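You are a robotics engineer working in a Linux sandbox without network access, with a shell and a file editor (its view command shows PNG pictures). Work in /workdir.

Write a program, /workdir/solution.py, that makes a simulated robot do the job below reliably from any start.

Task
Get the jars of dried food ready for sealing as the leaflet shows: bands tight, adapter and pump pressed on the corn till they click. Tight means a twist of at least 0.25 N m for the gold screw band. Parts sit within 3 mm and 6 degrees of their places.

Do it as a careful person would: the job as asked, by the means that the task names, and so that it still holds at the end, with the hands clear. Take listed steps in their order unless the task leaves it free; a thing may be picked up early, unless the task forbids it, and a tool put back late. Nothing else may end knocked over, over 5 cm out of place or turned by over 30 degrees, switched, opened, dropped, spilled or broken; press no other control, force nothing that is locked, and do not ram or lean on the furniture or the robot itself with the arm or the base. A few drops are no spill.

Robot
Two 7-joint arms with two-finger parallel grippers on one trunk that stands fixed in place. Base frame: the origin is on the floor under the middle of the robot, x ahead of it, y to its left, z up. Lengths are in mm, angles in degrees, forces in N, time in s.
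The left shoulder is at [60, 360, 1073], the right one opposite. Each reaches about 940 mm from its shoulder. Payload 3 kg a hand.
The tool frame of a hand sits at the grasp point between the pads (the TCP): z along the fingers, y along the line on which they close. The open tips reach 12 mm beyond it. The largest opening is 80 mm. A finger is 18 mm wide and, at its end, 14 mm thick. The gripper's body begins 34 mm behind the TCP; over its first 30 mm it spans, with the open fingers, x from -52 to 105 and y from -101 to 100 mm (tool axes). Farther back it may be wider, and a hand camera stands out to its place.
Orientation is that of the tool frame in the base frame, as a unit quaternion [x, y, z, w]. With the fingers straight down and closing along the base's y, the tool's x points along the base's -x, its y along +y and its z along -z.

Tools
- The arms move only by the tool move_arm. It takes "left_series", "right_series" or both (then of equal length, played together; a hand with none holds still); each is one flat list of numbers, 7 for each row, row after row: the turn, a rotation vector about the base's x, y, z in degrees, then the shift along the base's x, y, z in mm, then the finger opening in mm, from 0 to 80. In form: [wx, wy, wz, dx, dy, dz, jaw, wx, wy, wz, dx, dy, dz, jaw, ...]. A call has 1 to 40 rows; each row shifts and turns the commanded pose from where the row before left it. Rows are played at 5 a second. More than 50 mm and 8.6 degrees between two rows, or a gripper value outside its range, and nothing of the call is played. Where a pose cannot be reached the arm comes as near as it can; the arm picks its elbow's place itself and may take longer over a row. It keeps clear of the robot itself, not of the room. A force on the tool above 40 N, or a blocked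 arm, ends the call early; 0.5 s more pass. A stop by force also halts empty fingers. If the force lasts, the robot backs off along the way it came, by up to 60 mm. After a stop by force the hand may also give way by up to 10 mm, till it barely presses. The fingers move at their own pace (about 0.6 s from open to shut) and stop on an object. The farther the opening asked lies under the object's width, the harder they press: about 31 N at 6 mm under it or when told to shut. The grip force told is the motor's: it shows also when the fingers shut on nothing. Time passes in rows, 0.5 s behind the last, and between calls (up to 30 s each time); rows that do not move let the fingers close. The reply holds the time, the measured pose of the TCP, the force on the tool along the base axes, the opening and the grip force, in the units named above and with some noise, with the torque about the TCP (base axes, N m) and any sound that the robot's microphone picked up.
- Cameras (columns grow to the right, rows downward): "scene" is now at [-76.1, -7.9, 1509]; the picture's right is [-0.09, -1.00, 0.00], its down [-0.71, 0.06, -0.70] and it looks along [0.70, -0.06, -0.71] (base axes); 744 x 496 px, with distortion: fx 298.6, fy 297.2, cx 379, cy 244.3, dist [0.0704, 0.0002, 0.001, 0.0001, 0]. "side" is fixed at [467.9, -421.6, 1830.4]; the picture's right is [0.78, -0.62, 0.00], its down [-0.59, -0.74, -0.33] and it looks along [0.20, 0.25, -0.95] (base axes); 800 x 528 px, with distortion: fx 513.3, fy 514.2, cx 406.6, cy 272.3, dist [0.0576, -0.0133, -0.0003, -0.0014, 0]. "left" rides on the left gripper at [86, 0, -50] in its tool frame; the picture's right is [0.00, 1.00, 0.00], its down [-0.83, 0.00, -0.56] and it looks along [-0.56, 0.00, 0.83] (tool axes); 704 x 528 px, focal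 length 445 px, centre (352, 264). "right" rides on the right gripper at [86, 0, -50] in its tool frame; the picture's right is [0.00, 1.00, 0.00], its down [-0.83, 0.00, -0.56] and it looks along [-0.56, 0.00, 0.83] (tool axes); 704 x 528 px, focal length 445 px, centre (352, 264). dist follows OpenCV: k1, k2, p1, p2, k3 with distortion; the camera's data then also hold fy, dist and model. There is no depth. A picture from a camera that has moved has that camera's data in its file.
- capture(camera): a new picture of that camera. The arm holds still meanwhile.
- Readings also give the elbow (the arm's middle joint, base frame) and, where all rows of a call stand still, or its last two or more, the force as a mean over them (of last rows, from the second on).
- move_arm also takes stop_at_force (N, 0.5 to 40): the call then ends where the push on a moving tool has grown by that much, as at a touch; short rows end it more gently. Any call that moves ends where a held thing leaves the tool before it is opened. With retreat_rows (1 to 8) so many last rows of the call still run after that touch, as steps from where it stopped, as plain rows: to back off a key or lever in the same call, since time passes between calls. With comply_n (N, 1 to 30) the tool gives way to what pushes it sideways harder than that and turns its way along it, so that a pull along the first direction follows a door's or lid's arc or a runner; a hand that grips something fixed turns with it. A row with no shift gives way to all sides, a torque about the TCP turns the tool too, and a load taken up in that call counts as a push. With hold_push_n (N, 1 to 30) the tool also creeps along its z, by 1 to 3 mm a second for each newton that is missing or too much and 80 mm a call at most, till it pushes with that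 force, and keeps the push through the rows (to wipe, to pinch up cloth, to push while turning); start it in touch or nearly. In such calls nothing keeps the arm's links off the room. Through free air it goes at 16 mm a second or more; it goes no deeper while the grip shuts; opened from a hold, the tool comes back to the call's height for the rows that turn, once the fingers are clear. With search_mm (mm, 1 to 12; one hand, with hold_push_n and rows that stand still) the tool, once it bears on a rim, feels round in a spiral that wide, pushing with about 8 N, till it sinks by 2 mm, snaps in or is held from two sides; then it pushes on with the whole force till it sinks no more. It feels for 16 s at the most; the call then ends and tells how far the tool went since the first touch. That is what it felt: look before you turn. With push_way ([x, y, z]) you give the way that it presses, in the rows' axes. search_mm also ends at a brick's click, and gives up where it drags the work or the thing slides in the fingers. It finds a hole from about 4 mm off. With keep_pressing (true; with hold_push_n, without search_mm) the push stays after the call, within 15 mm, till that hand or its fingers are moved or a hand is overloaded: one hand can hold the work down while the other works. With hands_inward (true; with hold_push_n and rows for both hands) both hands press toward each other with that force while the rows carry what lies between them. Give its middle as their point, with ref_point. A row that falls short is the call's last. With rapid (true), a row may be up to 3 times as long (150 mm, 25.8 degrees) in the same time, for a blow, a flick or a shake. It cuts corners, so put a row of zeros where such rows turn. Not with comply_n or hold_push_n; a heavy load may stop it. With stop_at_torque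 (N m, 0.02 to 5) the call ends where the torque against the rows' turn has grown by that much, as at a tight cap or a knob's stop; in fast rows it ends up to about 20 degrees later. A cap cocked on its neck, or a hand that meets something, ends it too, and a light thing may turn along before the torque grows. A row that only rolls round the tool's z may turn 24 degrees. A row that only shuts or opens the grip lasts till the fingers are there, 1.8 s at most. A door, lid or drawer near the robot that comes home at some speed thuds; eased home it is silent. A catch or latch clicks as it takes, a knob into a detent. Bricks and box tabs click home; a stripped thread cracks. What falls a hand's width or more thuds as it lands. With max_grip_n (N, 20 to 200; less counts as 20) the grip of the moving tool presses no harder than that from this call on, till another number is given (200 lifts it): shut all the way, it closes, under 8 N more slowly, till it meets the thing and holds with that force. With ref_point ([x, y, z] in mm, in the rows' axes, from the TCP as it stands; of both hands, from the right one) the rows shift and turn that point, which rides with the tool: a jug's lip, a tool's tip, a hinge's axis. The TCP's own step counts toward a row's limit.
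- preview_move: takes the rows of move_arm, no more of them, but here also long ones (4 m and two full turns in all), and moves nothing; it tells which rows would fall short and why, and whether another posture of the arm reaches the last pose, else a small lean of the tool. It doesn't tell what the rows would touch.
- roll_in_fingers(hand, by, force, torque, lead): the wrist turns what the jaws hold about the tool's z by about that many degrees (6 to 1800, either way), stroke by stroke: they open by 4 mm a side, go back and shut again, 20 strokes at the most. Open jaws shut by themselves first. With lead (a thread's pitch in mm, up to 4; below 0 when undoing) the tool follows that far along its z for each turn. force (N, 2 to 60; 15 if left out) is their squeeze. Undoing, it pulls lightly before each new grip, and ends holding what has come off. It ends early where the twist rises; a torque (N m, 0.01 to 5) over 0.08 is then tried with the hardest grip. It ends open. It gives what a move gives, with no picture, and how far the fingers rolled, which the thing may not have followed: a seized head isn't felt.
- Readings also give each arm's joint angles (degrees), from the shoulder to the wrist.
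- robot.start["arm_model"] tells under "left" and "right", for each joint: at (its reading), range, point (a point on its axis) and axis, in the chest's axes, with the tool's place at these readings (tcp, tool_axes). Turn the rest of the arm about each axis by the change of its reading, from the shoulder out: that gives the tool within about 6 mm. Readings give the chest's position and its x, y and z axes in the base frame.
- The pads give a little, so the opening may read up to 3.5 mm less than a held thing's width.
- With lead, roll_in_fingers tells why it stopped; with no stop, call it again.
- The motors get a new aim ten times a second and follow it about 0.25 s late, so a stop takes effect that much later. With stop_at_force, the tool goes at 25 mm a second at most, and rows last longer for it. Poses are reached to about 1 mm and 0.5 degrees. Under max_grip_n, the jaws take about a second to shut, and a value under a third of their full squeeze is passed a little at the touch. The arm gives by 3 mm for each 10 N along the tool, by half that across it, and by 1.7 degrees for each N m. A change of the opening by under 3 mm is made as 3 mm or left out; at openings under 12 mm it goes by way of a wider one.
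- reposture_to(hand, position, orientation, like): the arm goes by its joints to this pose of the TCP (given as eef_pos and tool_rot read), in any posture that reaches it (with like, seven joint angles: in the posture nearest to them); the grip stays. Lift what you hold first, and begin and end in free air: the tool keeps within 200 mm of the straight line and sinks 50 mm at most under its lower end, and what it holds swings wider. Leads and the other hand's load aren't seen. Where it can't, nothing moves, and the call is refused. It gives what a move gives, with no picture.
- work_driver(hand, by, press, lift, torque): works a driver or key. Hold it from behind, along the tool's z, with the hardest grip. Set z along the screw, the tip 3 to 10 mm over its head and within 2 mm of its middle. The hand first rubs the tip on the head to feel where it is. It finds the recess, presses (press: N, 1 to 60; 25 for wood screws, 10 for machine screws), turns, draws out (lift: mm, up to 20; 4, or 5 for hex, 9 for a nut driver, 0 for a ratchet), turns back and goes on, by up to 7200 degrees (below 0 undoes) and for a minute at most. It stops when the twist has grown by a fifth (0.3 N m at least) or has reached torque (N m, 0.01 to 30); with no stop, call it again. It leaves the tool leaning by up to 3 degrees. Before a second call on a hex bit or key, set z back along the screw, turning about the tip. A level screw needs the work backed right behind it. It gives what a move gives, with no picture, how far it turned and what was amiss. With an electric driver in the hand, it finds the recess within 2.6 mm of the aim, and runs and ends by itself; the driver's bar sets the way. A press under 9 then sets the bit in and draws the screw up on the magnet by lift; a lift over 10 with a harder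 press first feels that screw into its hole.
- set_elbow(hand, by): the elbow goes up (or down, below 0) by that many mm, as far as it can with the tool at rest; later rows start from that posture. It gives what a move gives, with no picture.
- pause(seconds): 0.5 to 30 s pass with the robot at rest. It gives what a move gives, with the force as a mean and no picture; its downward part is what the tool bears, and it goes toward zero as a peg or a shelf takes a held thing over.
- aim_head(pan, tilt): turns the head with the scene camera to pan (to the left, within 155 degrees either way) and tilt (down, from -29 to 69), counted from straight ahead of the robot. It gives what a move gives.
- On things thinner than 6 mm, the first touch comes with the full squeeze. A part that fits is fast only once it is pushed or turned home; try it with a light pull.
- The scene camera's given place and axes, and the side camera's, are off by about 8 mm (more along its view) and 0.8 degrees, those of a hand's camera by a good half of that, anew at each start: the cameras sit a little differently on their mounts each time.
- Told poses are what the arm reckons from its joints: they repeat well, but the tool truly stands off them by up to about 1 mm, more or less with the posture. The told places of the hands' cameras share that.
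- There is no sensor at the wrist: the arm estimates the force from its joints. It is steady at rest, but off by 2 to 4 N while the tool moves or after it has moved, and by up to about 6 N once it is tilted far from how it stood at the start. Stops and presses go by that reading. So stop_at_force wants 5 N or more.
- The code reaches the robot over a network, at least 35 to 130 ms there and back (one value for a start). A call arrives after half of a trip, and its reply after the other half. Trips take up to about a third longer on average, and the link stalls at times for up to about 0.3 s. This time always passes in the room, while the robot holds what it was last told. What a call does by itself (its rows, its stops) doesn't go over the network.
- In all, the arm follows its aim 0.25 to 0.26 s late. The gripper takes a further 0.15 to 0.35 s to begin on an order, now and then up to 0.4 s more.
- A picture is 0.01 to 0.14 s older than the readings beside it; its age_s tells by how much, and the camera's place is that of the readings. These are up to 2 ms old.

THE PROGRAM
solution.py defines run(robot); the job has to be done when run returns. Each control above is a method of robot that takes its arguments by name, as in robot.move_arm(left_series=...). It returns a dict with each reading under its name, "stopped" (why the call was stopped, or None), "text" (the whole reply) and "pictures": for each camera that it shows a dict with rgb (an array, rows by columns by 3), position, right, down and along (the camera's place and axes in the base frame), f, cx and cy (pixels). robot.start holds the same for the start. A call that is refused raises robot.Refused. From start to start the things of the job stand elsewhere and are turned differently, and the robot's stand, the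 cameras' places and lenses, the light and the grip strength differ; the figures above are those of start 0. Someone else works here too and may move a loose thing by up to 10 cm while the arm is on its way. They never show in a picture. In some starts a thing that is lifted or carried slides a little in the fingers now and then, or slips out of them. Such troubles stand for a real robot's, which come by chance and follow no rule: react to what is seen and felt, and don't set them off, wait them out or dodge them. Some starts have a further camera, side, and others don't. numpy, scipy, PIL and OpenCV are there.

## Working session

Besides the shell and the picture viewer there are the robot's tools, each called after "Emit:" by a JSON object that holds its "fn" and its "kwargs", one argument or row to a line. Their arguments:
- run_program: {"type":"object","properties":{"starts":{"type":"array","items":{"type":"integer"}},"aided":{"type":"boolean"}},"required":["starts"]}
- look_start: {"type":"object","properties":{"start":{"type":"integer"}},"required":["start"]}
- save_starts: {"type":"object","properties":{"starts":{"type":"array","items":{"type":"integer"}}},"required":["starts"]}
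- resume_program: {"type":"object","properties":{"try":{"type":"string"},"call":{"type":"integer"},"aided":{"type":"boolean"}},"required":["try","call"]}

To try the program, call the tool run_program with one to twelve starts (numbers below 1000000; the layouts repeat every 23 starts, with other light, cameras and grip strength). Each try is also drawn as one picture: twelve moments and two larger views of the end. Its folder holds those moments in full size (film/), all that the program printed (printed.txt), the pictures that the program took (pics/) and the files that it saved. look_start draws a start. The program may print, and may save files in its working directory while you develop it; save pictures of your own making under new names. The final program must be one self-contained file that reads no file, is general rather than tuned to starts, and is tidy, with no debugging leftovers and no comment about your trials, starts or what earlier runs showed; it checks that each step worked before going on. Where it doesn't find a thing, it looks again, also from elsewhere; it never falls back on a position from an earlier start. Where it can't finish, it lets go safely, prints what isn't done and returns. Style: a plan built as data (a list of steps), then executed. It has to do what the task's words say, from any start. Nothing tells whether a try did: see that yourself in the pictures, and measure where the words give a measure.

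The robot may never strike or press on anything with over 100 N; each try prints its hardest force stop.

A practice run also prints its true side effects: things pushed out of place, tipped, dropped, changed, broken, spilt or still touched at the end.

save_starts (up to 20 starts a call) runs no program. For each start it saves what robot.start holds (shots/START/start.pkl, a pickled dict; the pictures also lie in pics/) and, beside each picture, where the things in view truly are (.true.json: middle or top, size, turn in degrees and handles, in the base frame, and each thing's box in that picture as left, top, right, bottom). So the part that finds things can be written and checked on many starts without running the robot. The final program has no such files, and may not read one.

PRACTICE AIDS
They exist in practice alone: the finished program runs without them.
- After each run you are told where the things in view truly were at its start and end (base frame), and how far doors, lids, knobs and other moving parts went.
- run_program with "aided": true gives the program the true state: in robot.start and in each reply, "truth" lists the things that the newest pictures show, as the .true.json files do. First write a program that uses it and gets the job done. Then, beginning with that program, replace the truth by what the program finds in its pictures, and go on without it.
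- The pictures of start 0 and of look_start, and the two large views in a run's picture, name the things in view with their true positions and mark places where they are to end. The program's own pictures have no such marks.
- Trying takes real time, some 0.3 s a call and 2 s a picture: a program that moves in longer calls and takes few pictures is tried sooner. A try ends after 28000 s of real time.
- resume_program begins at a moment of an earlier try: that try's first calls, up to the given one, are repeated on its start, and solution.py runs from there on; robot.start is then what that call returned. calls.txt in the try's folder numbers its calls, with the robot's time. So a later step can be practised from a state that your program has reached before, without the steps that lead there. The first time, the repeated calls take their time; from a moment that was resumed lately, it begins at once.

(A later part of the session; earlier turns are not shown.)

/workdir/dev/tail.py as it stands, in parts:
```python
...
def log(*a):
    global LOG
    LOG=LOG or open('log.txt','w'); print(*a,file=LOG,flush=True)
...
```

```bash
cd /workdir && cat dev/p4.py
```

```text
# ---------------------------------------------------------------------------------------------
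# The job
# ---------------------------------------------------------------------------------------------

TWIST = 0.32            # N m: what counts as tight, with room for the error of the reading
MOST_TWIST = 0.75       # N m: where a turn ends, to spare the thread
BAND_BEYOND = 0.6       # how far past the lid's middle, as the camera sees it, a band is aimed
PRESS_FITS = ("adapter", "pump")


class Job:
    """The robot at the table: one method for each kind of step."""

    def __init__(self, robot):
        self.left, self.right = self.arms = Arm(robot, "left"), Arm(robot, "right")
        self.scene = Scene()
        self.tray_homes = {}
        self.vantage = 0    # grows as a step keeps failing: close looks then come from elsewhere

    # -- getting about

    def park(self, arm):
        middle = self.scene.holder.middle[1] if self.scene.holder else -70
        home = arm.upright(np.array([530, middle + 440 * arm.side, TABLE + 300]))
        if np.linalg.norm(arm.pose.position - home.position) < 30:
            return
        if not arm.needs_unrolling():
            arm.travel(home, self.scene.ceiling())
        if arm.needs_unrolling():
            arm.unroll(home, self.scene.ceiling())

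    def go(self, arm, goal):
        """Takes an arm to a pose, with the other one out of its way."""
        self.park(self.left if arm is self.right else self.right)
        if abs(arm.joints[2]) > 45 and not arm.load:
            self.park(arm)
        arm.travel(goal, self.scene.ceiling())

    def look_at(self, arm, target, distance):
        self.go(arm, arm.viewpoint(target, distance))
        return arm.look()

    # -- getting to know the table

    def find_holder(self):
        for x, y in ((720, -60), (650, -220), (650, 120), (850, -60)):
            holder, match = find_holder(self.look_at(self.right, np.array([x, y, TABLE]), 400))
            if match > 0.45:
                self.scene.set_holder(holder)
                return
        raise Trouble("the holder is not to be seen")

    def calibrate(self, name):
        """Finds out how a hand's camera sits, by rolling the hand over a ring."""
        arm = getattr(self, name)
        rings = [ring_of(self.scene.holder, food).at(18.5) for food in FOODS]
        ring = min(rings, key=lambda top: apart(top, arm.shoulder))
        stations = [(ring, 110, roll) for roll in (-120, 0, 120)]
        stations += [(np.mean(rings, axis=0), 200, roll) for roll in (120, 0, -120)]
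        views = []
        for station in stations:
            self.go(arm, arm.pointing(*station))
            views.append(arm.look())
        arm.cast = colour_cast([view.picture for view in views])
        mount, holder, count, error = calibrate(views, self.scene.holder)
        if count < 8 or error > 0.8:
            raise Trouble("the rings do not fit together")
        arm.mount = mount
        self.scene.set_holder(holder)

    def survey(self, arm, thorough):
        """Looks over an arm's half of the table for its tray and the loose parts."""
        scene = self.scene
        middle = scene.holder.middle[1]

        def spot(x, y):
            return np.array([x, middle + arm.side * y, TABLE])

        ahead = bearing(spot(730, 290) - arm.shoulder)
        poses = [watching(spot(730, 290), 400, attitude(ahead + yaw * arm.side, -10))
                 for yaw in (95, 0, -95)]
        spots = [(610, 290)] + thorough * [(600, 100), (820, 100), (820, 360), (600, 400)]
        views = []
        for pose in poses + [arm.viewpoint(spot(x, y), 380) for x, y in spots]:
            self.go(arm, pose)
            views.append(arm.look())
        for view in views:
            view.hide(*(thing.skin() for thing in scene.placed()))

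        def half(step, z):
            across = middle + 320 * arm.side + np.arange(-340, 340, step)
            return grid(np.arange(400, 1060, step), across, z)

        def on_this_side(thing):
            return (thing.middle[1] - middle) * arm.side > 0

        tray, match = find_tray(views, half(2, TABLE + TRAY_RIM))
        if match > 0.45:
            scene.trays = [other for other in scene.trays if not on_this_side(other)] + [tray]
        if not any(map(on_this_side, scene.trays)):
            raise Trouble(f"the {arm.name} tray is not to be seen")
        scene.loose = [thing for thing in scene.loose if not on_this_side(thing)]
        floors = scene.floor(half(5, 0).reshape(-1, 3))
        for thing in filter(on_this_side, find_parts(views, (*HOLDS, "stand"), floors)):
            scene.note(thing)

    def locate_holder(self, arm):
        """Measures the holder's pose anew."""
        scene = self.scene
        middle = scene.holder.middle
        for x, y in ((0, 0), (-70, 60), (40, -60)):
            view = self.look_at(arm, middle + [x, y * arm.side, 0], 380)
            guess = find_holder(view)[0]
            seats = {food: sight(view, scene.seat(food).over(ring_of(guess, food).foot))
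                     for food in FOODS}
            seats = {food: seat for food, seat in seats.items() if seat}
            if len(seats) > 2:
                scene.set_holder(holder_under(seats))
                return
        raise Trouble("the holder is not to be seen")

    def census(self):
        held = [arm.load for arm in self.arms if arm.load]
        return Counter(thing.kind for thing in self.scene.loose + self.scene.placed() + held)

    def take_stock(self):
        """Looks for the loose parts with the hands that are free; harder if some are missing.
        Where there seem to be too many of a kind, the indistinct ones do not count."""
        for thorough in (False, True):
            for arm in self.arms:
                if not arm.load:
                    self.survey(arm, thorough)
            surplus = (self.census() - PARTS).keys() & PARTS
            self.scene.loose = [thing for thing in self.scene.loose
                                if thing.edges > 0.85 or thing.kind not in surplus]
            missing = PARTS - self.census()
            if not missing:
                return
        print("Not to be seen: " + ", ".join(missing.elements()))

    def recover(self):
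        """After a trouble: lets go of what is not to be carried, and finds everything anew."""
        for arm in self.arms:
            if not arm.load and arm.jaw == 0:
                arm.set_jaws(min(arm.width + 15, OPEN))
        if len(self.scene.trays) == 2:
            self.locate_holder(self.left if self.right.load else self.right)
            self.take_stock()

    def draw_holder_near(self):
        """Pinches the walls of the two nearest rings together and slides the holder, if need be."""
        arm, scene = self.right, self.scene
        shift = plan_pull(scene, *self.arms)
        if np.linalg.norm(shift) < 12:
            return

        def pinch(first, second):
            return arm.across((first.at(16) + second.at(16)) / 2, second.foot - first.foot)

        rings = sorted((ring_of(scene.holder, food) for food in FOODS), key=lambda r: r.foot[0])[:2]
        arm.jaw = 64
        self.go(arm, pinch(*rings).backed(1.5 * HOVER))
        view = arm.look()
        rings = [sight(view, ring) for ring in rings]
        if not all(rings):
            raise Trouble("the holder is no longer where it was")
        arm.grip(pinch(*rings), 41.5)
        arm.move(arm.aim.shifted(shift), stride=10)
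        arm.release(64)
        self.locate_holder(arm)

    # -- fetching

    def take(self, grasp):
        if not grasp.arm:
            raise Trouble("there is no way to take the part")
        arm, hold = grasp.arm, HOLDS[grasp.thing.kind]
        arm.jaw = hold.opening
        self.go(arm, grasp.pose.backed(HOVER + 20 * self.vantage))
        thing, load = sight(arm.look(), grasp.thing), grasp.pose.holding(grasp.thing)
        try:
            if not thing:
                raise Trouble(f"the {load.kind} is not to be seen where it was")
            arm.grip(pose_for(load, thing, grasp.pose.rotation), hold.width, hold.squeeze)
        except Trouble:
            self.scene.snags.append(fingertips(grasp.pose, hold.opening))
            raise
        arm.load = load
        self.scene.loose = [other for other in self.scene.loose if other is not grasp.thing]
        return arm

    def choose(self, kind, food):
        """A grasp of a part for a stack. If need be, things are first moved to make it possible."""
        scene = self.scene
        for limit in 2 * [AWKWARD] + 5 * [np.inf]:
            things = [thing for thing in scene.loose if thing.kind == kind]
            if not things:
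                raise Trouble(f"no {kind} is to be seen")
            grasp = plan_grasp(scene, self.arms, things, scene.place(kind, food))
            if grasp.cost < limit:
                return grasp
            if not (self.relay(things[0], food) or grasp.arm or self.roll_near(kind)):
                break
        raise Trouble(f"the {kind} is out of reach")

    def roll_near(self, kind):
        """Rolls a part that lies too far off nearer, till the fingers can get well round it.
        Tells whether anything was moved."""
        for strokes in range(8):
            if not any(self.rake(thing) for thing in self.scene.loose if thing.kind == kind):
                break
        return strokes > 0

    def rake(self, pump):
        """Makes one stroke at a lying pump, if that brings it nearer and leaves room for a finger.
        A tray that is in the way is drawn back first."""
        arm = min(self.arms, key=lambda arm: apart(arm.shoulder, pump.foot))
        way = np.cross(pump.axis, UP)
        gain = way @ unit(at_height(arm.shoulder - pump.middle, 0))
        if pump.kind != "pump" or abs(gain) < 0.3 or arm.slack(arm.upright(pump.middle)) > -25:
            return False
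        way = unit(gain * way)
        tray = self.scene.tray_near(arm.shoulder)
        if tray.distance(pump.middle + 150 * way) < 0 < tray.distance(pump.middle):
            if arm not in self.tray_homes:
                self.tray_homes[arm] = tray.middle
                lengthwise = heading((tray.yaw + 45) % 90 - 45)
                self.slide_tray(arm, tray.middle - max(tray.middle[0] - 620, 60) * lengthwise)
                return True
            if tray.distance(pump.middle) < 2 * RAKE + 2:
                return False
        plan = plan_rake(self.scene, arm, pump, way)
        if not plan:
            return False
        hook, arm.jaw = plan
        self.go(arm, hook.shifted(14 * UP))
        arm.feel(5, hook)
        drawn = arm.aim.shifted(RAKE * way)
        arm.feel(15, drawn, drawn.backed(15))
        arm.release(OPEN)
        self.survey(arm, False)
        return True

    def slide_tray(self, arm, goal):
        """Drags the tray on an arm's side to a place, under the fingertips."""
        for _ in range(5):
            middle = self.scene.tray_near(arm.shoulder).middle
            if apart(middle, goal) < 15:
                return
            touch = arm.upright(at_height(middle, TABLE + TRAY + 12))
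            arm.jaw = 50
            self.go(arm, touch.backed(25))
            arm.feel(6, touch.backed(-2))
            arm.push(12, [arm.aim] * 3 + arm.path(arm.aim, arm.aim.shifted(goal - middle), 5))
            arm.release(OPEN)
            self.survey(arm, False)
        raise Trouble("the tray does not slide")

    def return_trays(self):
        for arm, home in self.tray_homes.items():
            self.stand_back()
            self.slide_tray(arm, home)

    def relay(self, thing, food):
        """Moves a part that lies awkwardly to a free spot, or else a part that is in its way."""
        for part in sorted(self.scene.loose, key=lambda part: apart(part.middle, thing.middle)):
            if part.kind in HOLDS and apart(part.middle, thing.middle) < 150:
                grasp, spot = plan_relay(self.scene, self.arms, part, food)
                if grasp.arm:
                    self.take(grasp)
                    self.set_aside(grasp.arm, [spot])
                    return True
        return False

    def fetch(self, kind, food):
        """Gets a part into a hand that can set it on a stack. Returns that hand's plan."""
        if not any(arm.load for arm in self.arms):
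            self.take(self.choose(kind, food))
        site = Site(self.scene, self.scene.place(kind, food))
        plan = cheapest(site.approach(arm, arm.load) for arm in self.arms
                        if arm.load and arm.load.kind == kind)
        if not plan.arm:
            self.stand_back()
            raise Trouble(f"the {kind} could not be seated as it was held")
        return plan

    def set_aside(self, arm, spots):
        """Sets a load down at one of these spots; from a little higher if the fingers need that."""
        for rise in (0, 5, 10):
            plan = cheapest(Site(self.scene, spot.over(spot.foot, rise)).approach(arm, arm.load)
                            for spot in spots)
            if plan.arm:
                self.go(arm, plan.pose.shifted(15 * UP))
                arm.feel(6, plan.pose.shifted(-(2 + rise) * UP))
                self.scene.loose.append(plan.thing.over(plan.thing.foot, -rise))
                arm.release(HOLDS[plan.thing.kind].opening)
                return
        raise Trouble(f"there is no room to set the {arm.load.kind} down")

    def bring(self, kind, food):
        """Brings a part to just over its seat. Returns the arm and the tool's pose at the end."""
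        hold = HOLDS[kind]
        plan = self.fetch(kind, food)
        arm = plan.arm
        aside = max((peeking(plan.pose, kind, by) for by in (60, -60)), key=arm.slack)
        for peek in (peeking(plan.pose, kind), aside):
            self.go(arm, peek)
            view = arm.look()
            arm.find_load(view)
            if sight(view, self.scene.seat(food)):
                break
        self.find_seat(view, food)
        pose = pose_for(arm.load, self.scene.place(kind, food), plan.pose.rotation)
        arm.move(pose.shifted(hold.peek[1] * UP), pose.shifted((hold.entry + 6) * UP), stride=25)
        self.left.clicks = self.right.clicks = 0
        return arm, pose

    def clicked(self):
        """Whether there has been a click since the last part was brought."""
        return any(arm.clicks for arm in self.arms)

    def leave(self, arm, food, opening):
        self.scene.stacks[food].append(self.scene.place(arm.load.kind, food))
        arm.release(opening)

    # -- looking at a stack

    def handier_arm(self, food):
        """The right arm, unless it is too short to work upright on a stack, or the left one is
        there already and can do it."""
        top = self.scene.place("lid", food).at(HOVER + 25)
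        left, right = (arm.slack(arm.upright(top)) for arm in self.arms)
        is_there = left > 10 and apart(self.left.pose.position, top) < 60
        return self.left if is_there or right < min(left, 0) else self.right

    def look_down(self, arm, food):
        top = self.scene.seat(food).top
        if np.linalg.norm(arm.pose.to_tool(top) - HOVER * UP) > 35 or arm.jaw < 30:
            arm.jaw = OPEN
            self.go(arm, arm.pointing(top, HOVER + 10, 40 * self.vantage * (-1) ** self.vantage))
        return arm.look()

    def find_seat(self, view, food):
        """Measures where a stack stands. Returns its top part as the picture shows it."""
        seat = sight(view, self.scene.seat(food))
        if not seat:
            raise Trouble(f"the {self.scene.seat(food).kind} is not where it should be")
        self.scene.set_stack(food, seat.middle)
        return seat

    def find_on(self, kind, food):
        """A part on a stack, as a close look from one side or another shows it; else None."""
        arm, place = self.handier_arm(food), self.scene.place(kind, food)

        def shown_in(view):
            if kind in ("band", "adapter"):
                return sight_collar(view, place)
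            return sight(view, place, 13) or sight(view, place, 26)

        part = shown_in(self.look_down(arm, food))
        if part:
            return part
        roll = arm.wrist(arm.aim)[1]
        roll -= np.copysign(120, roll)
        self.go(arm, arm.pointing(self.scene.seat(food).top, HOVER + 10, roll))
        return shown_in(arm.look())

    def is_on(self, kind, food):
        """Whether an earlier attempt has left this part on the stack. Where there seem to be too
        many or too few of its kind, it may have fallen off or on, and a look decides."""
        stack, surplus = self.scene.stacks[food], self.census()[kind] - PARTS[kind]
        if any(arm.load for arm in self.arms):
            return False
        if stack[-1].kind == kind:
            if surplus > 0 and not self.find_on(kind, food):
                stack.pop()
        elif surplus < 0 and kind not in PRESS_FITS and self.find_on(kind, food):
            stack.append(self.scene.place(kind, food))
        return stack[-1].kind == kind

    # -- the leaflet's steps

    def stand_jar(self, food):
        arm = self.right
        if not self.is_on(food, food):
            arm, pose = self.bring(food, food)
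            arm.probe(pose.shifted(-3 * UP), 3 + 0.75 * HOLDS[food].entry, 1.5)
            self.leave(arm, food, OPEN)
        self.find_seat(self.look_down(arm, food), food)

    def lay_absorber(self, food):
        """The fingers do not fit into a jar beside an absorber. So they let go of it at the rim,
        and then draw it to the middle under their tips."""
        if not self.is_on("absorber", food):
            arm, pose = self.bring("absorber", food)
            tips = pose.to_base(corners(finger_boxes(arm.width)))[..., 2].min()
            arm.feel(7, pose.shifted((self.scene.seat(food).at(99)[2] - tips) * UP))
            self.leave(arm, food, arm.width + 4.5)
        arm = self.handier_arm(food)
        for tolerance in (0.9, 0.9, 1.1, 1.4, 1.8, 2.2):
            view = self.look_down(arm, food)
            jar = self.find_seat(view, food)
            absorber = sight(view, self.scene.place("absorber", food), 13)
            if not absorber:
                raise Trouble("the absorber is not to be seen in the jar")
            way = at_height(jar.foot - absorber.foot, 0)
            if np.linalg.norm(way) < tolerance:
                return
            touch = arm.upright(absorber.at(28) + 0.3 * way)
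            arm.set_jaws(0)
            arm.move(touch.backed(20))
            arm.feel(5, touch.backed(-3))
            if arm.pose.position[2] < touch.position[2] + 5:
                goal = arm.aim.shifted(way + 0.5 * unit(way))
                arm.push(4, [arm.aim] * 2 + arm.path(arm.aim, goal, 1.5))
            arm.move(arm.aim.backed(40))
        raise Trouble("the absorber does not stay in the middle")

    def lay_lid(self, food):
        """A lid is let go just over the jar, so as not to jolt it. One that clings to a pad is
        stripped off on the jar's rim, and one that lies off the middle is laid on anew."""
        for _ in range(4):
            if self.is_on("lid", food):
                self.lift_lid(food)
            arm, pose = self.bring("lid", food)
            arm.feel(6, pose.shifted(2 * UP))
            self.leave(arm, food, OPEN)
            place = self.scene.seat(food)
            lid = sight(arm.look(), place)
            if not lid:
                arm.set_jaws(HOLDS["lid"].width + 7)
                arm.feel(20, pose.shifted(-12 * UP))
                arm.release(OPEN)
                lid = self.find_on("lid", food)
            if lid and apart(lid.foot, place.foot) < 1.8:
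                return
        raise Trouble("the lid does not stay in the middle")

    def lift_lid(self, food):
        """Takes a lid off its jar with the very ends of the fingers, clear of the neck."""
        lid, arm = self.find_on("lid", food), self.handier_arm(food)
        if not lid:
            raise Trouble("the lid is not to be seen on the jar")
        line = np.cross(UP, lid.foot - self.scene.seat(food).foot)
        self.take(Grasp(0, arm, lid, arm.across(lid.middle + 9.5 * UP, line)))
        self.scene.stacks[food].pop()

    def set_band(self, food):
        """A band is let go as soon as it is over the lid, so that it drops on the thread without
        jolting the jar. One that tips in the fingers has caught on the lid with its high side:
        it is eased that way and levelled."""
        arm, pose = self.bring("band", food)
        arm.probe(pose.shifted(10 * UP - BAND_BEYOND * pose.rotation[:, 0]), 2, 0.8)
        for _ in range(4):
            arm.find_load(arm.look())
            band = arm.pose.carrying(arm.load)
            if band.tilt < 3.5:
                self.leave(arm, food, OPEN)
                return
            eased = arm.aim.shifted(UP - 1.2 * unit(at_height(band.axis, 0)))
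            level = eased.turned(swing(band.axis, UP), band.middle).shifted(-UP)
            if np.linalg.norm(turn_between(pose.rotation, level.rotation)) > 18:
                break
            arm.feel(8, eased, level.raised_to(pose.position[2] + 9))
        raise Trouble("the band catches on the lid")

    def run_band_down(self, food):
        """Gets a band on its thread, and turns it lightly till it is home. One that is cocked or
        rests on the lid is taken off again."""
        scene, turned = self.scene, False
        for _ in range(7):
            if not self.is_on("band", food):
                self.set_band(food)
            band, place = self.find_on("band", food), scene.place("band", food)
            if not band:
                raise Trouble("the band is not to be seen on the jar")
            arm, rise = self.handier_arm(food), band.middle[2] - place.middle[2]
            if band.tilt > min(COCKED) / 3 or rise > 2.5 * THREAD:
                self.take(plan_grasp(scene, [arm], [band], place))
                scene.stacks[food].pop()
            elif rise > THREAD / 2 or not turned:
                self.twist(arm, place.over(band.middle, rise), 270, 8)
                turned = True
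            else:
                scene.set_stack(food, band.middle)
                return
        raise Trouble("the band does not take the thread")

    def screw_band(self, food):
        """For the last of the way the jar is pressed down, or it would turn along too soon. Only
        if that is not enough is it also braced against its ring, which may tip it. An absorber
        that shows through the band in the end means that the lid is missing."""
        if self.scene.seat(food).kind == food:
            self.lay_absorber(food)
            self.lay_lid(food)
        self.run_band_down(food)
        arm, band = self.handier_arm(food), self.scene.seat(food)
        if not any(self.twist(arm, band, 30, 25, brace) > TWIST for brace in (0, 0, 0, 0, 3, 5, 7)):
            raise Trouble("the band does not get tight")
        if sight(self.look_down(arm, food), self.scene.place("absorber", food), 13):
            self.unscrew_band(arm, food)
            self.scene.stacks[food].pop()
            raise Trouble("the lid is missing under the band")

    def unscrew_band(self, arm, food):
        band = self.scene.seat(food)
        self.twist(arm, band, -60, 24, 8)
        for rise in (0, THREAD):
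            self.twist(arm, band.over(band.foot, rise), -270, 8)
        self.take(plan_grasp(self.scene, [arm], [band.over(band.foot, THREAD)], band))
        self.scene.stacks[food].pop()
        self.stand_back()

    def twist(self, arm, band, angle, force, brace=0):
        """Presses a band down and turns it clockwise. Returns the twist that it took in the end.
        The jaws shut along the way of a brace, for across it the band would slide out of them."""
        point = band.at(13)
        inward = unit(at_height(self.scene.holder.middle - band.foot, 0))
        halfway = arm.across(point, inward) if brace else arm.upright(point)
        start = halfway.turned(angle / 2 * UP, point)
        arm.jaw = OPEN
        arm.move(start.backed(HOVER))
        arm.grip(start, HOLDS["band"].width)
        strokes = [start] * 7 + [start.turned(-share * angle * UP, start.position)
                                 for share in np.linspace(0, 1, 6 + abs(angle) // 10)]
        twist = arm.push(force, strokes, brace * inward, let_go=True, stop_at_torque=MOST_TWIST)
        arm.release(OPEN)
        return twist

    def set_adapter(self, food):
        """The adapter is let go just over the lid, so that it finds its seat by itself: held, it
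        would jolt the jar and shift the absorber. Then it is gripped anew."""
        hold = HOLDS["adapter"]
        arm, pose = self.bring("adapter", food)
        arm.feel(6, pose.shifted(hold.entry * UP))
        self.scene.stacks[food].append(self.scene.place("adapter", food))
        arm.let_go(hold.opening)
        arm.grip(pose.shifted(8 * UP), hold.width)
        return arm

    def set_pump(self, food):
        arm, pose = self.bring("pump", food)
        arm.probe(pose.shifted(3 * UP), 3, 1.8)
        self.scene.stacks[food].append(self.scene.place("pump", food))
        return arm

    def press_on(self, kind, food):
        """A part that has not clicked is let go all the same, for it would lift the jar. The next
        attempt grips it afresh where it sits."""
        if not self.is_on(kind, food):
            self.push_home(self.set_pump(food) if kind == "pump" else self.set_adapter(food), food)
        elif not self.clicked():
            place = self.scene.seat(food)
            part = self.find_on(kind, food) or place
            self.push_home(self.take(plan_grasp(self.scene, self.arms, [part], place)), food)
        else:
            self.find_seat(self.look_down(self.right, food), food)
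        if not self.clicked():
            raise Trouble(f"the {kind} did not click")

    def push_home(self, arm, food):
        """Presses the top part of a stack harder and harder till it clicks, and lets go of it."""
        for force in (20, 25, 30, 30):
            if not self.clicked():
                arm.push(force)
        arm.release(HOLDS[self.scene.seat(food).kind].opening)
        self.find_seat(arm.look(), food)

    def stand_back(self):
        """Sets down what a hand still holds, and takes both hands clear."""
        for arm in self.arms:
            if arm.load:
                self.set_aside(arm, free_spots(self.scene, arm.pose.carrying(arm.load)))
            self.park(arm)


@dataclass(frozen=True)
class Step:
    title: str
    action: object
    arguments: tuple = ()


ATTEMPTS = 8
PLAN = [
    Step("find the holder", Job.find_holder),
    Step("calibrate the right camera", Job.calibrate, ("right",)),
    Step("calibrate the left camera", Job.calibrate, ("left",)),
    Step("look over the trays", Job.take_stock),
    Step("bring the holder within reach", Job.draw_holder_near),
    *[Step(f"stand the {food} in the holder", Job.stand_jar, (food,)) for food in FOODS],
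    *[Step(f"lay an absorber on the {food}", Job.lay_absorber, (food,)) for food in FOODS],
    *[Step(f"lay a lid on the {food}", Job.lay_lid, (food,)) for food in FOODS],
    *[Step(f"screw a band on the {food}", Job.screw_band, (food,))
      for food in FOODS if food != "corn"],
    Step("press the adapter on the corn", Job.press_on, ("adapter", "corn")),
    Step("press the pump into the adapter", Job.press_on, ("pump", "corn")),
]
TIDY_UP = [
    Step("push the trays back", Job.return_trays),
    Step("take the hands clear", Job.stand_back),
]


def attempt(job, step, refused):
    """Carries out a step, several times if need be. Tells whether it worked."""
    for number in range(ATTEMPTS):
        job.vantage = number // 2
        try:
            if number:
                job.recover()
            step.action(job, *step.arguments)
            return True
        except (Trouble, refused) as trouble:
            print(f"{step.title}: {trouble}")
    return False


def run(robot):
    """Follows the plan up to the first step that cannot be done, and tidies up in any case."""
    job = Job(robot)
    undone = list(dropwhile(lambda step: attempt(job, step, robot.Refused), PLAN))
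    undone += [step for step in TIDY_UP if not attempt(job, step, robot.Refused)]
    if undone:
        print("Not done: " + "; ".join(step.title for step in undone))
    else:
        print("The jars are ready for sealing.")
```

```bash
cd /workdir && python - <<'E'
import re,glob,numpy as np
from collections import defaultdict
for d in sorted(glob.glob('runs/096_*')):
    L=[l for l in open(d+'/log.txt') if 'twist (' in l]
    by=defaultdict(list); first=[]
    for l in L:
        m=re.search(r"twist \((.*)\) (-?[\d.]+)",l)
        a=eval(m.group(1)); v=float(m.group(2))
        if a[1]==270: continue
        if len(a)==4: first.append((a[3],v))
        else: by[a[2]].append(v)
    print(d, ' | '.join(f"{f}: {np.mean(v):.2f}±{np.std(v):.2f} min {min(v):.2f}" for f,v in sorted(by.items())))
    print('    real:',first)
E
cat dev/p2.py; cat dev/x21.py
```

```text
runs/096_start1 22: 0.38±0.10 min 0.20 | 25: 0.44±0.09 min 0.29 | 28: 0.54±0.08 min 0.47
    real: [(0, 0.35), (0, 0.37), (0, 0.49)]
runs/096_start127 22: 0.40±0.06 min 0.30 | 25: 0.50±0.05 min 0.42 | 28: 0.56±0.11 min 0.43
    real: [(0, 0.33), (0, 0.37), (0, 0.39)]
runs/096_start151 22: 0.38±0.19 min 0.07 | 25: 0.35±0.13 min 0.13 | 28: 0.42±0.15 min 0.20
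    real: [(0, 0.32), (0, 0.31), (0, 0.44), (0, 0.25), (0, 0.31), (0, 0.55), (0, 0.24), (0, 0.28), (0, 0.49)]
runs/096_start156 22: 0.45±0.06 min 0.34 | 25: 0.43±0.09 min 0.32 | 28: 0.53±0.09 min 0.40
    real: [(0, 0.3), (0, 0.45), (0, 0.39), (0, 0.41)]
runs/096_start20 22: 0.33±0.11 min 0.19 | 25: 0.43±0.09 min 0.23 | 28: 0.40±0.03 min 0.37
    real: [(0, 0.35), (0, 0.56), (0, 0.42)]
runs/096_start32 22: 0.32±0.06 min 0.24 | 25: 0.32±0.03 min 0.25 | 28: 0.40±0.06 min 0.29
    real: [(0, 0.31), (0, 0.28), (0, 0.4), (0, 0.36), (0, 0.51)]
runs/096_start5 22: 0.37±0.08 min 0.25 | 25: 0.37±0.10 min 0.24 | 28: 0.44±0.07 min 0.33
    real: [(0, 0.47), (0, 0.35), (0, 0.41)]
runs/096_start54 22: 0.42±0.07 min 0.31 | 25: 0.45±0.08 min 0.24 | 28: 0.51±0.07 min 0.41
    real: [(0, 0.44), (0, 0.4), (0, 0.36)]


# ---------------------------------------------------------------------------------------------
# Moving
# ---------------------------------------------------------------------------------------------

OPEN = 80.0                                 # the jaws' widest opening
FULL_SQUEEZE = 200                          # as a limit of the grip, this lifts it
REACH = 712.0                               # from the shoulder to the middle of the wrist
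UPPER_ARM, FOREARM = 326.6, 392.8
WRIST_SPAN = 148.0                          # how far the tool may roll from its middle position
SAG = 50.0                                  # how far the hand may sink when it goes by the joints
CAMERA = np.array([86.0, 0.0, -50.0])       # the hand camera in the tool's frame
CAMERA_AXIS = np.array([-0.5624, 0.0, 0.8268])
HAND_BODY = np.array([[(-24, -102, -60), (24, 102, -34)], [(-33, -102, -100), (33, 102, -60)],
                      [(-53, -20, -86), (114, 20, -44)], [(-48, -48, -290), (48, 48, -100)]])


class Trouble(Exception):
    """Something did not go as it should."""


def attitude(yaw, pitch=0.0):
    """Fingers down, the camera toward the robot at yaw 0. A negative pitch lifts the camera."""
    return turn([0, 0, yaw]) @ turn([0, 180 - pitch, 0])


def watching(target, distance, rotation):
    """The pose of this orientation in which the camera looks at a target."""
    return Pose(target - rotation @ (CAMERA + distance * CAMERA_AXIS), rotation)


def swing(start, end):
    """The shortest turn that takes one direction to another."""
    axis = np.cross(start, end)
    angle = np.degrees(np.arctan2(np.linalg.norm(axis), start @ end))
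    return angle * (unit(axis) if np.linalg.norm(axis) > 1e-6 else spokes(start, 1)[0])


def lean_of(pose):
    return float(np.linalg.norm(swing(-UP, pose.rotation[:, 2])))


def finger_boxes(opening):
    """The fingers as boxes (low corner, high corner) in the tool's frame."""
    half = opening / 2
    finger = np.array([[(-9, half, -10), (9, half + 14.5, 12)],
                       [(-11, half + 3, -34), (11, half + 27, -10)]])
    return np.concatenate([finger, np.sort(finger * [1, -1, 1], axis=1)])


def fingertips(pose, opening):
    return pose.to_base(np.array([(0, side * (opening / 2 + 7), 12) for side in (1, -1)]))


def hand_boxes(opening):
    return np.concatenate([finger_boxes(opening), HAND_BODY])


def corners(boxes):
    return boxes[:, list(product((0, 1), repeat=3)), [0, 1, 2]]


def clearance(pose, opening, points):
    """How near the hand comes to any of these points."""
    boxes = hand_boxes(opening)
    local = pose.to_tool(points)[:, None]
    outside = np.maximum(np.maximum(boxes[:, 0] - local, local - boxes[:, 1]), 0)
    return float(np.sqrt((outside ** 2).sum(-1).min(initial=1e4)))


class Arm:
    """One arm with its gripper and camera. aim is the commanded pose, pose the measured one."""

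    def __init__(self, robot, name):
        self.robot, self.name = robot, name
        self.side = 1 if name == "left" else -1
        self.shoulder = np.array([60.0, 360.0 * self.side, 1073.0])
        self.mount = np.zeros(6)
        self.cast = colour_cast([robot.start["pictures"][name]])
        self.load = None
        self.clicks = 0
        self.read(robot.start)
        self.aim, self.jaw = self.pose, OPEN

    def read(self, reply):
        rotation = Rotation.from_quat(reply[f"{self.name}_tool_rot"]).as_matrix()
        self.pose = Pose(np.array(reply[f"{self.name}_eef_pos"], float), rotation)
        self.joints = list(reply[f"{self.name}_joint angles"])
        self.width = reply[f"{self.name}_gripper_width"]
        self.force = np.array(reply[f"{self.name}_contact_force"], float)
        self.torque = np.array(reply[f"{self.name}_wrist_torque"], float)
        self.stopped = reply["stopped"]
        self.clicks += any("snap" in line for line in reply["text"].splitlines() if "heard" in line)

    # -- what it can reach

    def middle_yaw(self, position):
        return bearing(position - self.shoulder) - 45 * self.side

    def posture(self, pose):
        """With the elbow up: the wrist's distance from the shoulder, its bend and its roll."""
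        fingers = pose.rotation[:, 2]
        forearm = last_joint = pose.position - 207 * fingers - self.shoulder
        for _ in range(3):
            offset = unit(forearm - (forearm @ fingers) * fingers)
            wrist = last_joint - 88 * offset
            length, ahead = np.linalg.norm(wrist), unit(at_height(wrist, 0))
            cosine = (length ** 2 + FOREARM ** 2 - UPPER_ARM ** 2) / (2 * length * FOREARM)
            dip = 0.21 + np.arccos(min(cosine, 1)) - np.arcsin(wrist[2] / length)
            forearm = np.cos(dip) * ahead - np.sin(dip) * UP
        downward = np.degrees(-fingers @ (np.sin(dip) * ahead + np.cos(dip) * UP))
        sideways = 40 * (fingers[0] * ahead[1] - fingers[1] * ahead[0]) ** 2
        return length, downward + sideways, wrap(bearing(-offset @ pose.rotation) + 45 * self.side)

    def slack(self, pose):
        """How far this pose is from the arm's limits; below 0 beyond them."""
        length, bend, roll = self.posture(pose)
        return min(REACH - length, 3 * (bend - 8), 2 * (WRIST_SPAN - abs(roll)))

    def wrist(self, pose):
        """The tool's lean as a rotation vector, and its roll from the wrist's middle position."""
        lean = swing(-UP, pose.rotation[:, 2])
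        yaw = bearing(-turn(-lean) @ pose.rotation[:, 0])
        roll = self.posture(pose)[2]
        return lean, roll + wrap(yaw - self.middle_yaw(pose.position) - roll)

    def posed(self, position, lean, roll):
        return Pose(position, turn(lean) @ attitude(self.middle_yaw(position) + roll))

    def upright(self, position, roll=0.0):
        return self.posed(position, np.zeros(3), roll)

    def across(self, position, line):
        """The upright pose in which the jaws shut along a line."""
        return self.upright(position, (bearing(line) - self.middle_yaw(position)) % 180 - 90)

    def pointing(self, target, distance, roll):
        """A pose that points the fingers at a target, as upright as the arm's length allows."""
        sideways = unit(np.cross(target - self.shoulder, UP))
        poses = [self.posed(target + distance * turn(lean * sideways) @ UP, lean * sideways, roll)
                 for lean in range(0, 50, 5)]
        return next((pose for pose in poses if self.slack(pose) > 30), poses[-1])

    def viewpoint(self, target, distance):
        """A pose from which the camera looks down on a target."""
        def cost(pose):
            slant = np.linalg.norm(swing(-UP, pose.rotation @ CAMERA_AXIS))
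            outward = pose.rotation[:, 2] @ unit(at_height(target - self.shoulder, 0))
            return (slant + 0.4 * lean_of(pose) + 5 * max(0, 30 - self.slack(pose))
                    + 0.05 * abs(self.wrist(pose)[1]) + 50 * max(0, -outward))

        return min((watching(target, distance, attitude(yaw, pitch))
                    for yaw in range(0, 360, 15) for pitch in (0, -12, -24)), key=cost)

    # -- motion

    def path(self, start, end, stride=35.0, twist=8.0):
        """Poses on the straight way between two poses, turning the way the wrist can."""
        first, last = (np.hstack([pose.position, *self.wrist(pose)]) for pose in (start, end))
        change = last - first
        swung = self.middle_yaw(end.position) - self.middle_yaw(start.position)
        count = max(np.linalg.norm(change[:3]) / stride,
                    (np.linalg.norm(change[3:6]) + abs(change[6] + swung) + abs(swung) / 3) / twist)
        steps = np.linspace(first, last, int(count) + 2)[1:]
        return [self.posed(step[:3], step[3:6], step[6]) for step in steps]

    def route(self, waypoints, stride):
        legs = zip((self.aim, *waypoints), waypoints)
        return [pose for start, end in legs for pose in self.path(start, end, stride)]

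    def play(self, poses, **options):
        """Moves through these poses, one to a row. Tells whether the motion was stopped."""
        for first in range(0, len(poses), 40):
            rows = []
            for pose in poses[first:first + 40]:
                rows += [*turn_between(self.aim.rotation, pose.rotation),
                         *(pose.position - self.aim.position), self.jaw]
                self.aim = pose
            series = {f"{self.name}_series": [float(value) for value in rows]}
            self.read(self.robot.move_arm(**series, **options))
            self.follow_up()
            if self.stopped:
                return True
        return False

    def follow_up(self):
        """Draws the aim toward the measured pose, which scatters a little about the true aim."""
        shift = self.pose.position - self.aim.position
        twist = turn_between(self.aim.rotation, self.pose.rotation)
        lost = self.stopped or np.linalg.norm(shift) > 1.6 or np.linalg.norm(twist) > 1.2
        share = 1.0 if lost else 0.3
        self.aim = self.aim.turned(share * twist, self.aim.position).shifted(share * shift)

    def move(self, *waypoints, stride=35.0):
        """Moves through free air."""
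        stopped = self.play(self.route(waypoints, stride))
        self.check_load()
        if stopped:
            raise Trouble(f"the {self.name} arm was stopped: {self.stopped}")
        if np.linalg.norm(self.pose.position - waypoints[-1].position) > 12:
            raise Trouble(f"the {self.name} arm fell short")

    def feel(self, force, *waypoints):
        """Moves slowly and stops at a touch. Tells whether it touched."""
        touched = self.play(self.route(waypoints, 4.5), stop_at_force=force)
        self.check_load()
        return touched

    def probe(self, goal, short, spacing):
        """Feels its way down to a pose, or at most so far short of it. Where something is in the
        way, it tries at spots round about. Unlike rubbing, this does not shake the work."""
        for number in range(24):
            spot = goal.shifted(0.6 * spacing * np.sqrt(number) * heading(137.5 * number))
            if number:
                lifted = self.aim.shifted(2 * UP)
                self.move(lifted, spot.raised_to(lifted.position[2]))
            self.feel(6, spot)
            if self.pose.position[2] < goal.position[2] + short:
                return
        raise Trouble(f"the {self.load.kind} does not go down to its seat")

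    def push(self, force, poses=None, brace=0 * UP, let_go=False, **options):
        """Presses down, at rest or on the way through these poses, and then eases off.

        Under such a load the arm gives upward and outward, so the rows draw it inward. brace is
        a further shift, made once the push has built up. After a click, or with let_go, the jaws
        open while some of the push still holds the work flat. Returns the twist that this frees.
        """
        clicks = self.clicks
        outward = 0.11 * force * unit(at_height(self.aim.position - self.shoulder, 0))
        poses = [pose.shifted(brace * np.clip(row / 6 - 0.5, 0, 1) - outward * min(1, row / 3))
                 for row, pose in enumerate(poses or [self.aim] * 8, 1)]
        if self.play(poses, hold_push_n=force, push_way=[0, 0, -1], **options):
            return options["stop_at_torque"] if "torque" in self.stopped else 0
        twist = self.torque[2]
        give = 0.5 * force * UP + 0.85 * (outward - brace)
        self.play(self.path(self.aim, self.aim.shifted(0.4 * give), 3))
        if let_go or self.clicks > clicks:
            self.let_go(min(self.width + 11, OPEN))
        twist -= self.torque[2]
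        self.play(self.path(self.aim, self.aim.shifted(0.6 * give), 3))
        return twist

    def hang(self, goal):
        """How far the hand and its load reach below the TCP on the way to a pose."""
        points = corners(hand_boxes(OPEN)).reshape(-1, 3)
        if self.load:
            points = np.concatenate([points, self.load.skin()])
        return max(-(points @ pose.rotation[2]).min()
                   for pose in [self.aim] + self.path(self.aim, goal))

    def travel(self, goal, ceiling):
        """Goes to a pose with the hand and its load above the ceiling on the way."""
        height = ceiling + self.hang(goal)
        self.move(self.aim.raised_to(height), goal.raised_to(height), goal)

    def needs_unrolling(self):
        """With the upper arm rolled, the elbow swings far out as the hand is drawn straight back.
        An open jar is carried straight all the same, for it has to stay level."""
        return abs(self.joints[2]) > 30 and not (self.load and self.load.kind in FOODS)

    def unroll(self, goal, ceiling):
        """Goes to an upright pose by the joints, to end with the elbow straight up."""
        height = ceiling + self.hang(goal) + SAG
        self.play(self.path(self.aim, self.aim.raised_to(height)))
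        over, inward = goal.raised_to(height), -self.side * bearing(goal.position - self.shoulder)
        with suppress(self.robot.Refused):
            self.read(self.robot.reposture_to(
                hand=self.name, position=over.position.tolist(),
                orientation=Rotation.from_matrix(over.rotation).as_quat().tolist(),
                like=[inward, 0, 0, 120, 0, 60, -45]))
            self.aim = over
            self.follow_up()
        self.travel(goal, ceiling)

    def set_jaws(self, opening, **options):
        self.jaw = opening
        for _ in range(3):
            before = self.width
            self.play([self.aim] * 2, **options)
            if abs(self.width - opening) < 2 or abs(self.width - before) < 0.6:
                break

    def grip(self, pose, width, squeeze=FULL_SQUEEZE):
        """Feels its way to a pose and shuts the jaws on something of this width."""
        self.feel(8, pose.backed(-0.8 * pose.to_tool(self.aim.position)[2]), pose)
        if np.linalg.norm(self.pose.position - pose.position) > 3:
            raise Trouble("the fingers met something on their way in")
        opening = self.jaw
        self.set_jaws(0, max_grip_n=squeeze)
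        shut = self.width
        if abs(shut - width) > 3:
            self.set_jaws(opening)
            raise Trouble(f"the jaws shut to {shut:.0f} mm instead of {width:.0f} mm")

    def let_go(self, opening):
        self.load = None
        self.set_jaws(opening)

    def release(self, opening):
        """Lets go and draws the hand back."""
        self.let_go(opening)
        self.move(self.aim.backed(HOVER), stride=20)

    def find_load(self, view):
        """Sees how the load sits between the jaws, and leaves it out of the picture's account.
        Glass shows too many edges to be searched for widely."""
        def fitted(guess):
            return fit(view, guess, (3, 1, 3, 0.3, 4, 0), pose.rotation)

        pose = self.pose
        best = kept = fitted(pose.carrying(self.load))
        slips = () if kept.kind in FOODS else product((0, -4, 4, -8, 8), (0, -2.5, 2.5))
        for tilt, depth in slips:
            slid = pose.turned(tilt * pose.rotation[:, 1], pose.position)
            guess = slid.shifted(depth * view.axes[2]).carrying(self.load)
            thing = fitted(slide_to_edges(view, guess, 8.5, view.axes[:2] * [[0.2], [0.6]]))
            if thing.edges > max(best.edges, kept.edges + 0.12):
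                best = thing
        if best.edges > 0.5:
            self.load = pose.holding(best)
        view.hide(pose.carrying(self.load).skin())

    def check_load(self):
        if self.load and self.width < HOLDS[self.load.kind].width - 6:
            kind, self.load = self.load.kind, None
            raise Trouble(f"the {kind} slipped out of the fingers")

    def look(self):
        """A picture from the hand's camera, with the fingers left out of account."""
        picture = self.robot.capture(camera=self.name)["pictures"][self.name]
        view = View(picture, self.mount, self.cast)
        view.hide(*self.pose.to_base(corners(finger_boxes(self.width) + np.array([[-1], [1]]))))
        return view

ATTEMPTS=4
def experiment(job,food):
    job.screw_band(food); arm=job.handier_arm(food)
    for force in (22,25,28,28,25,22,25,28,22): job.twist(arm,job.scene.seat(food),30,force)
    arm.look()
PLAN[5:]=[s for s in PLAN[5:17] if 'corn' not in s.title]+[Step('screw a band on the '+f,experiment,(f,)) for f in FOODS if f!='corn']
```

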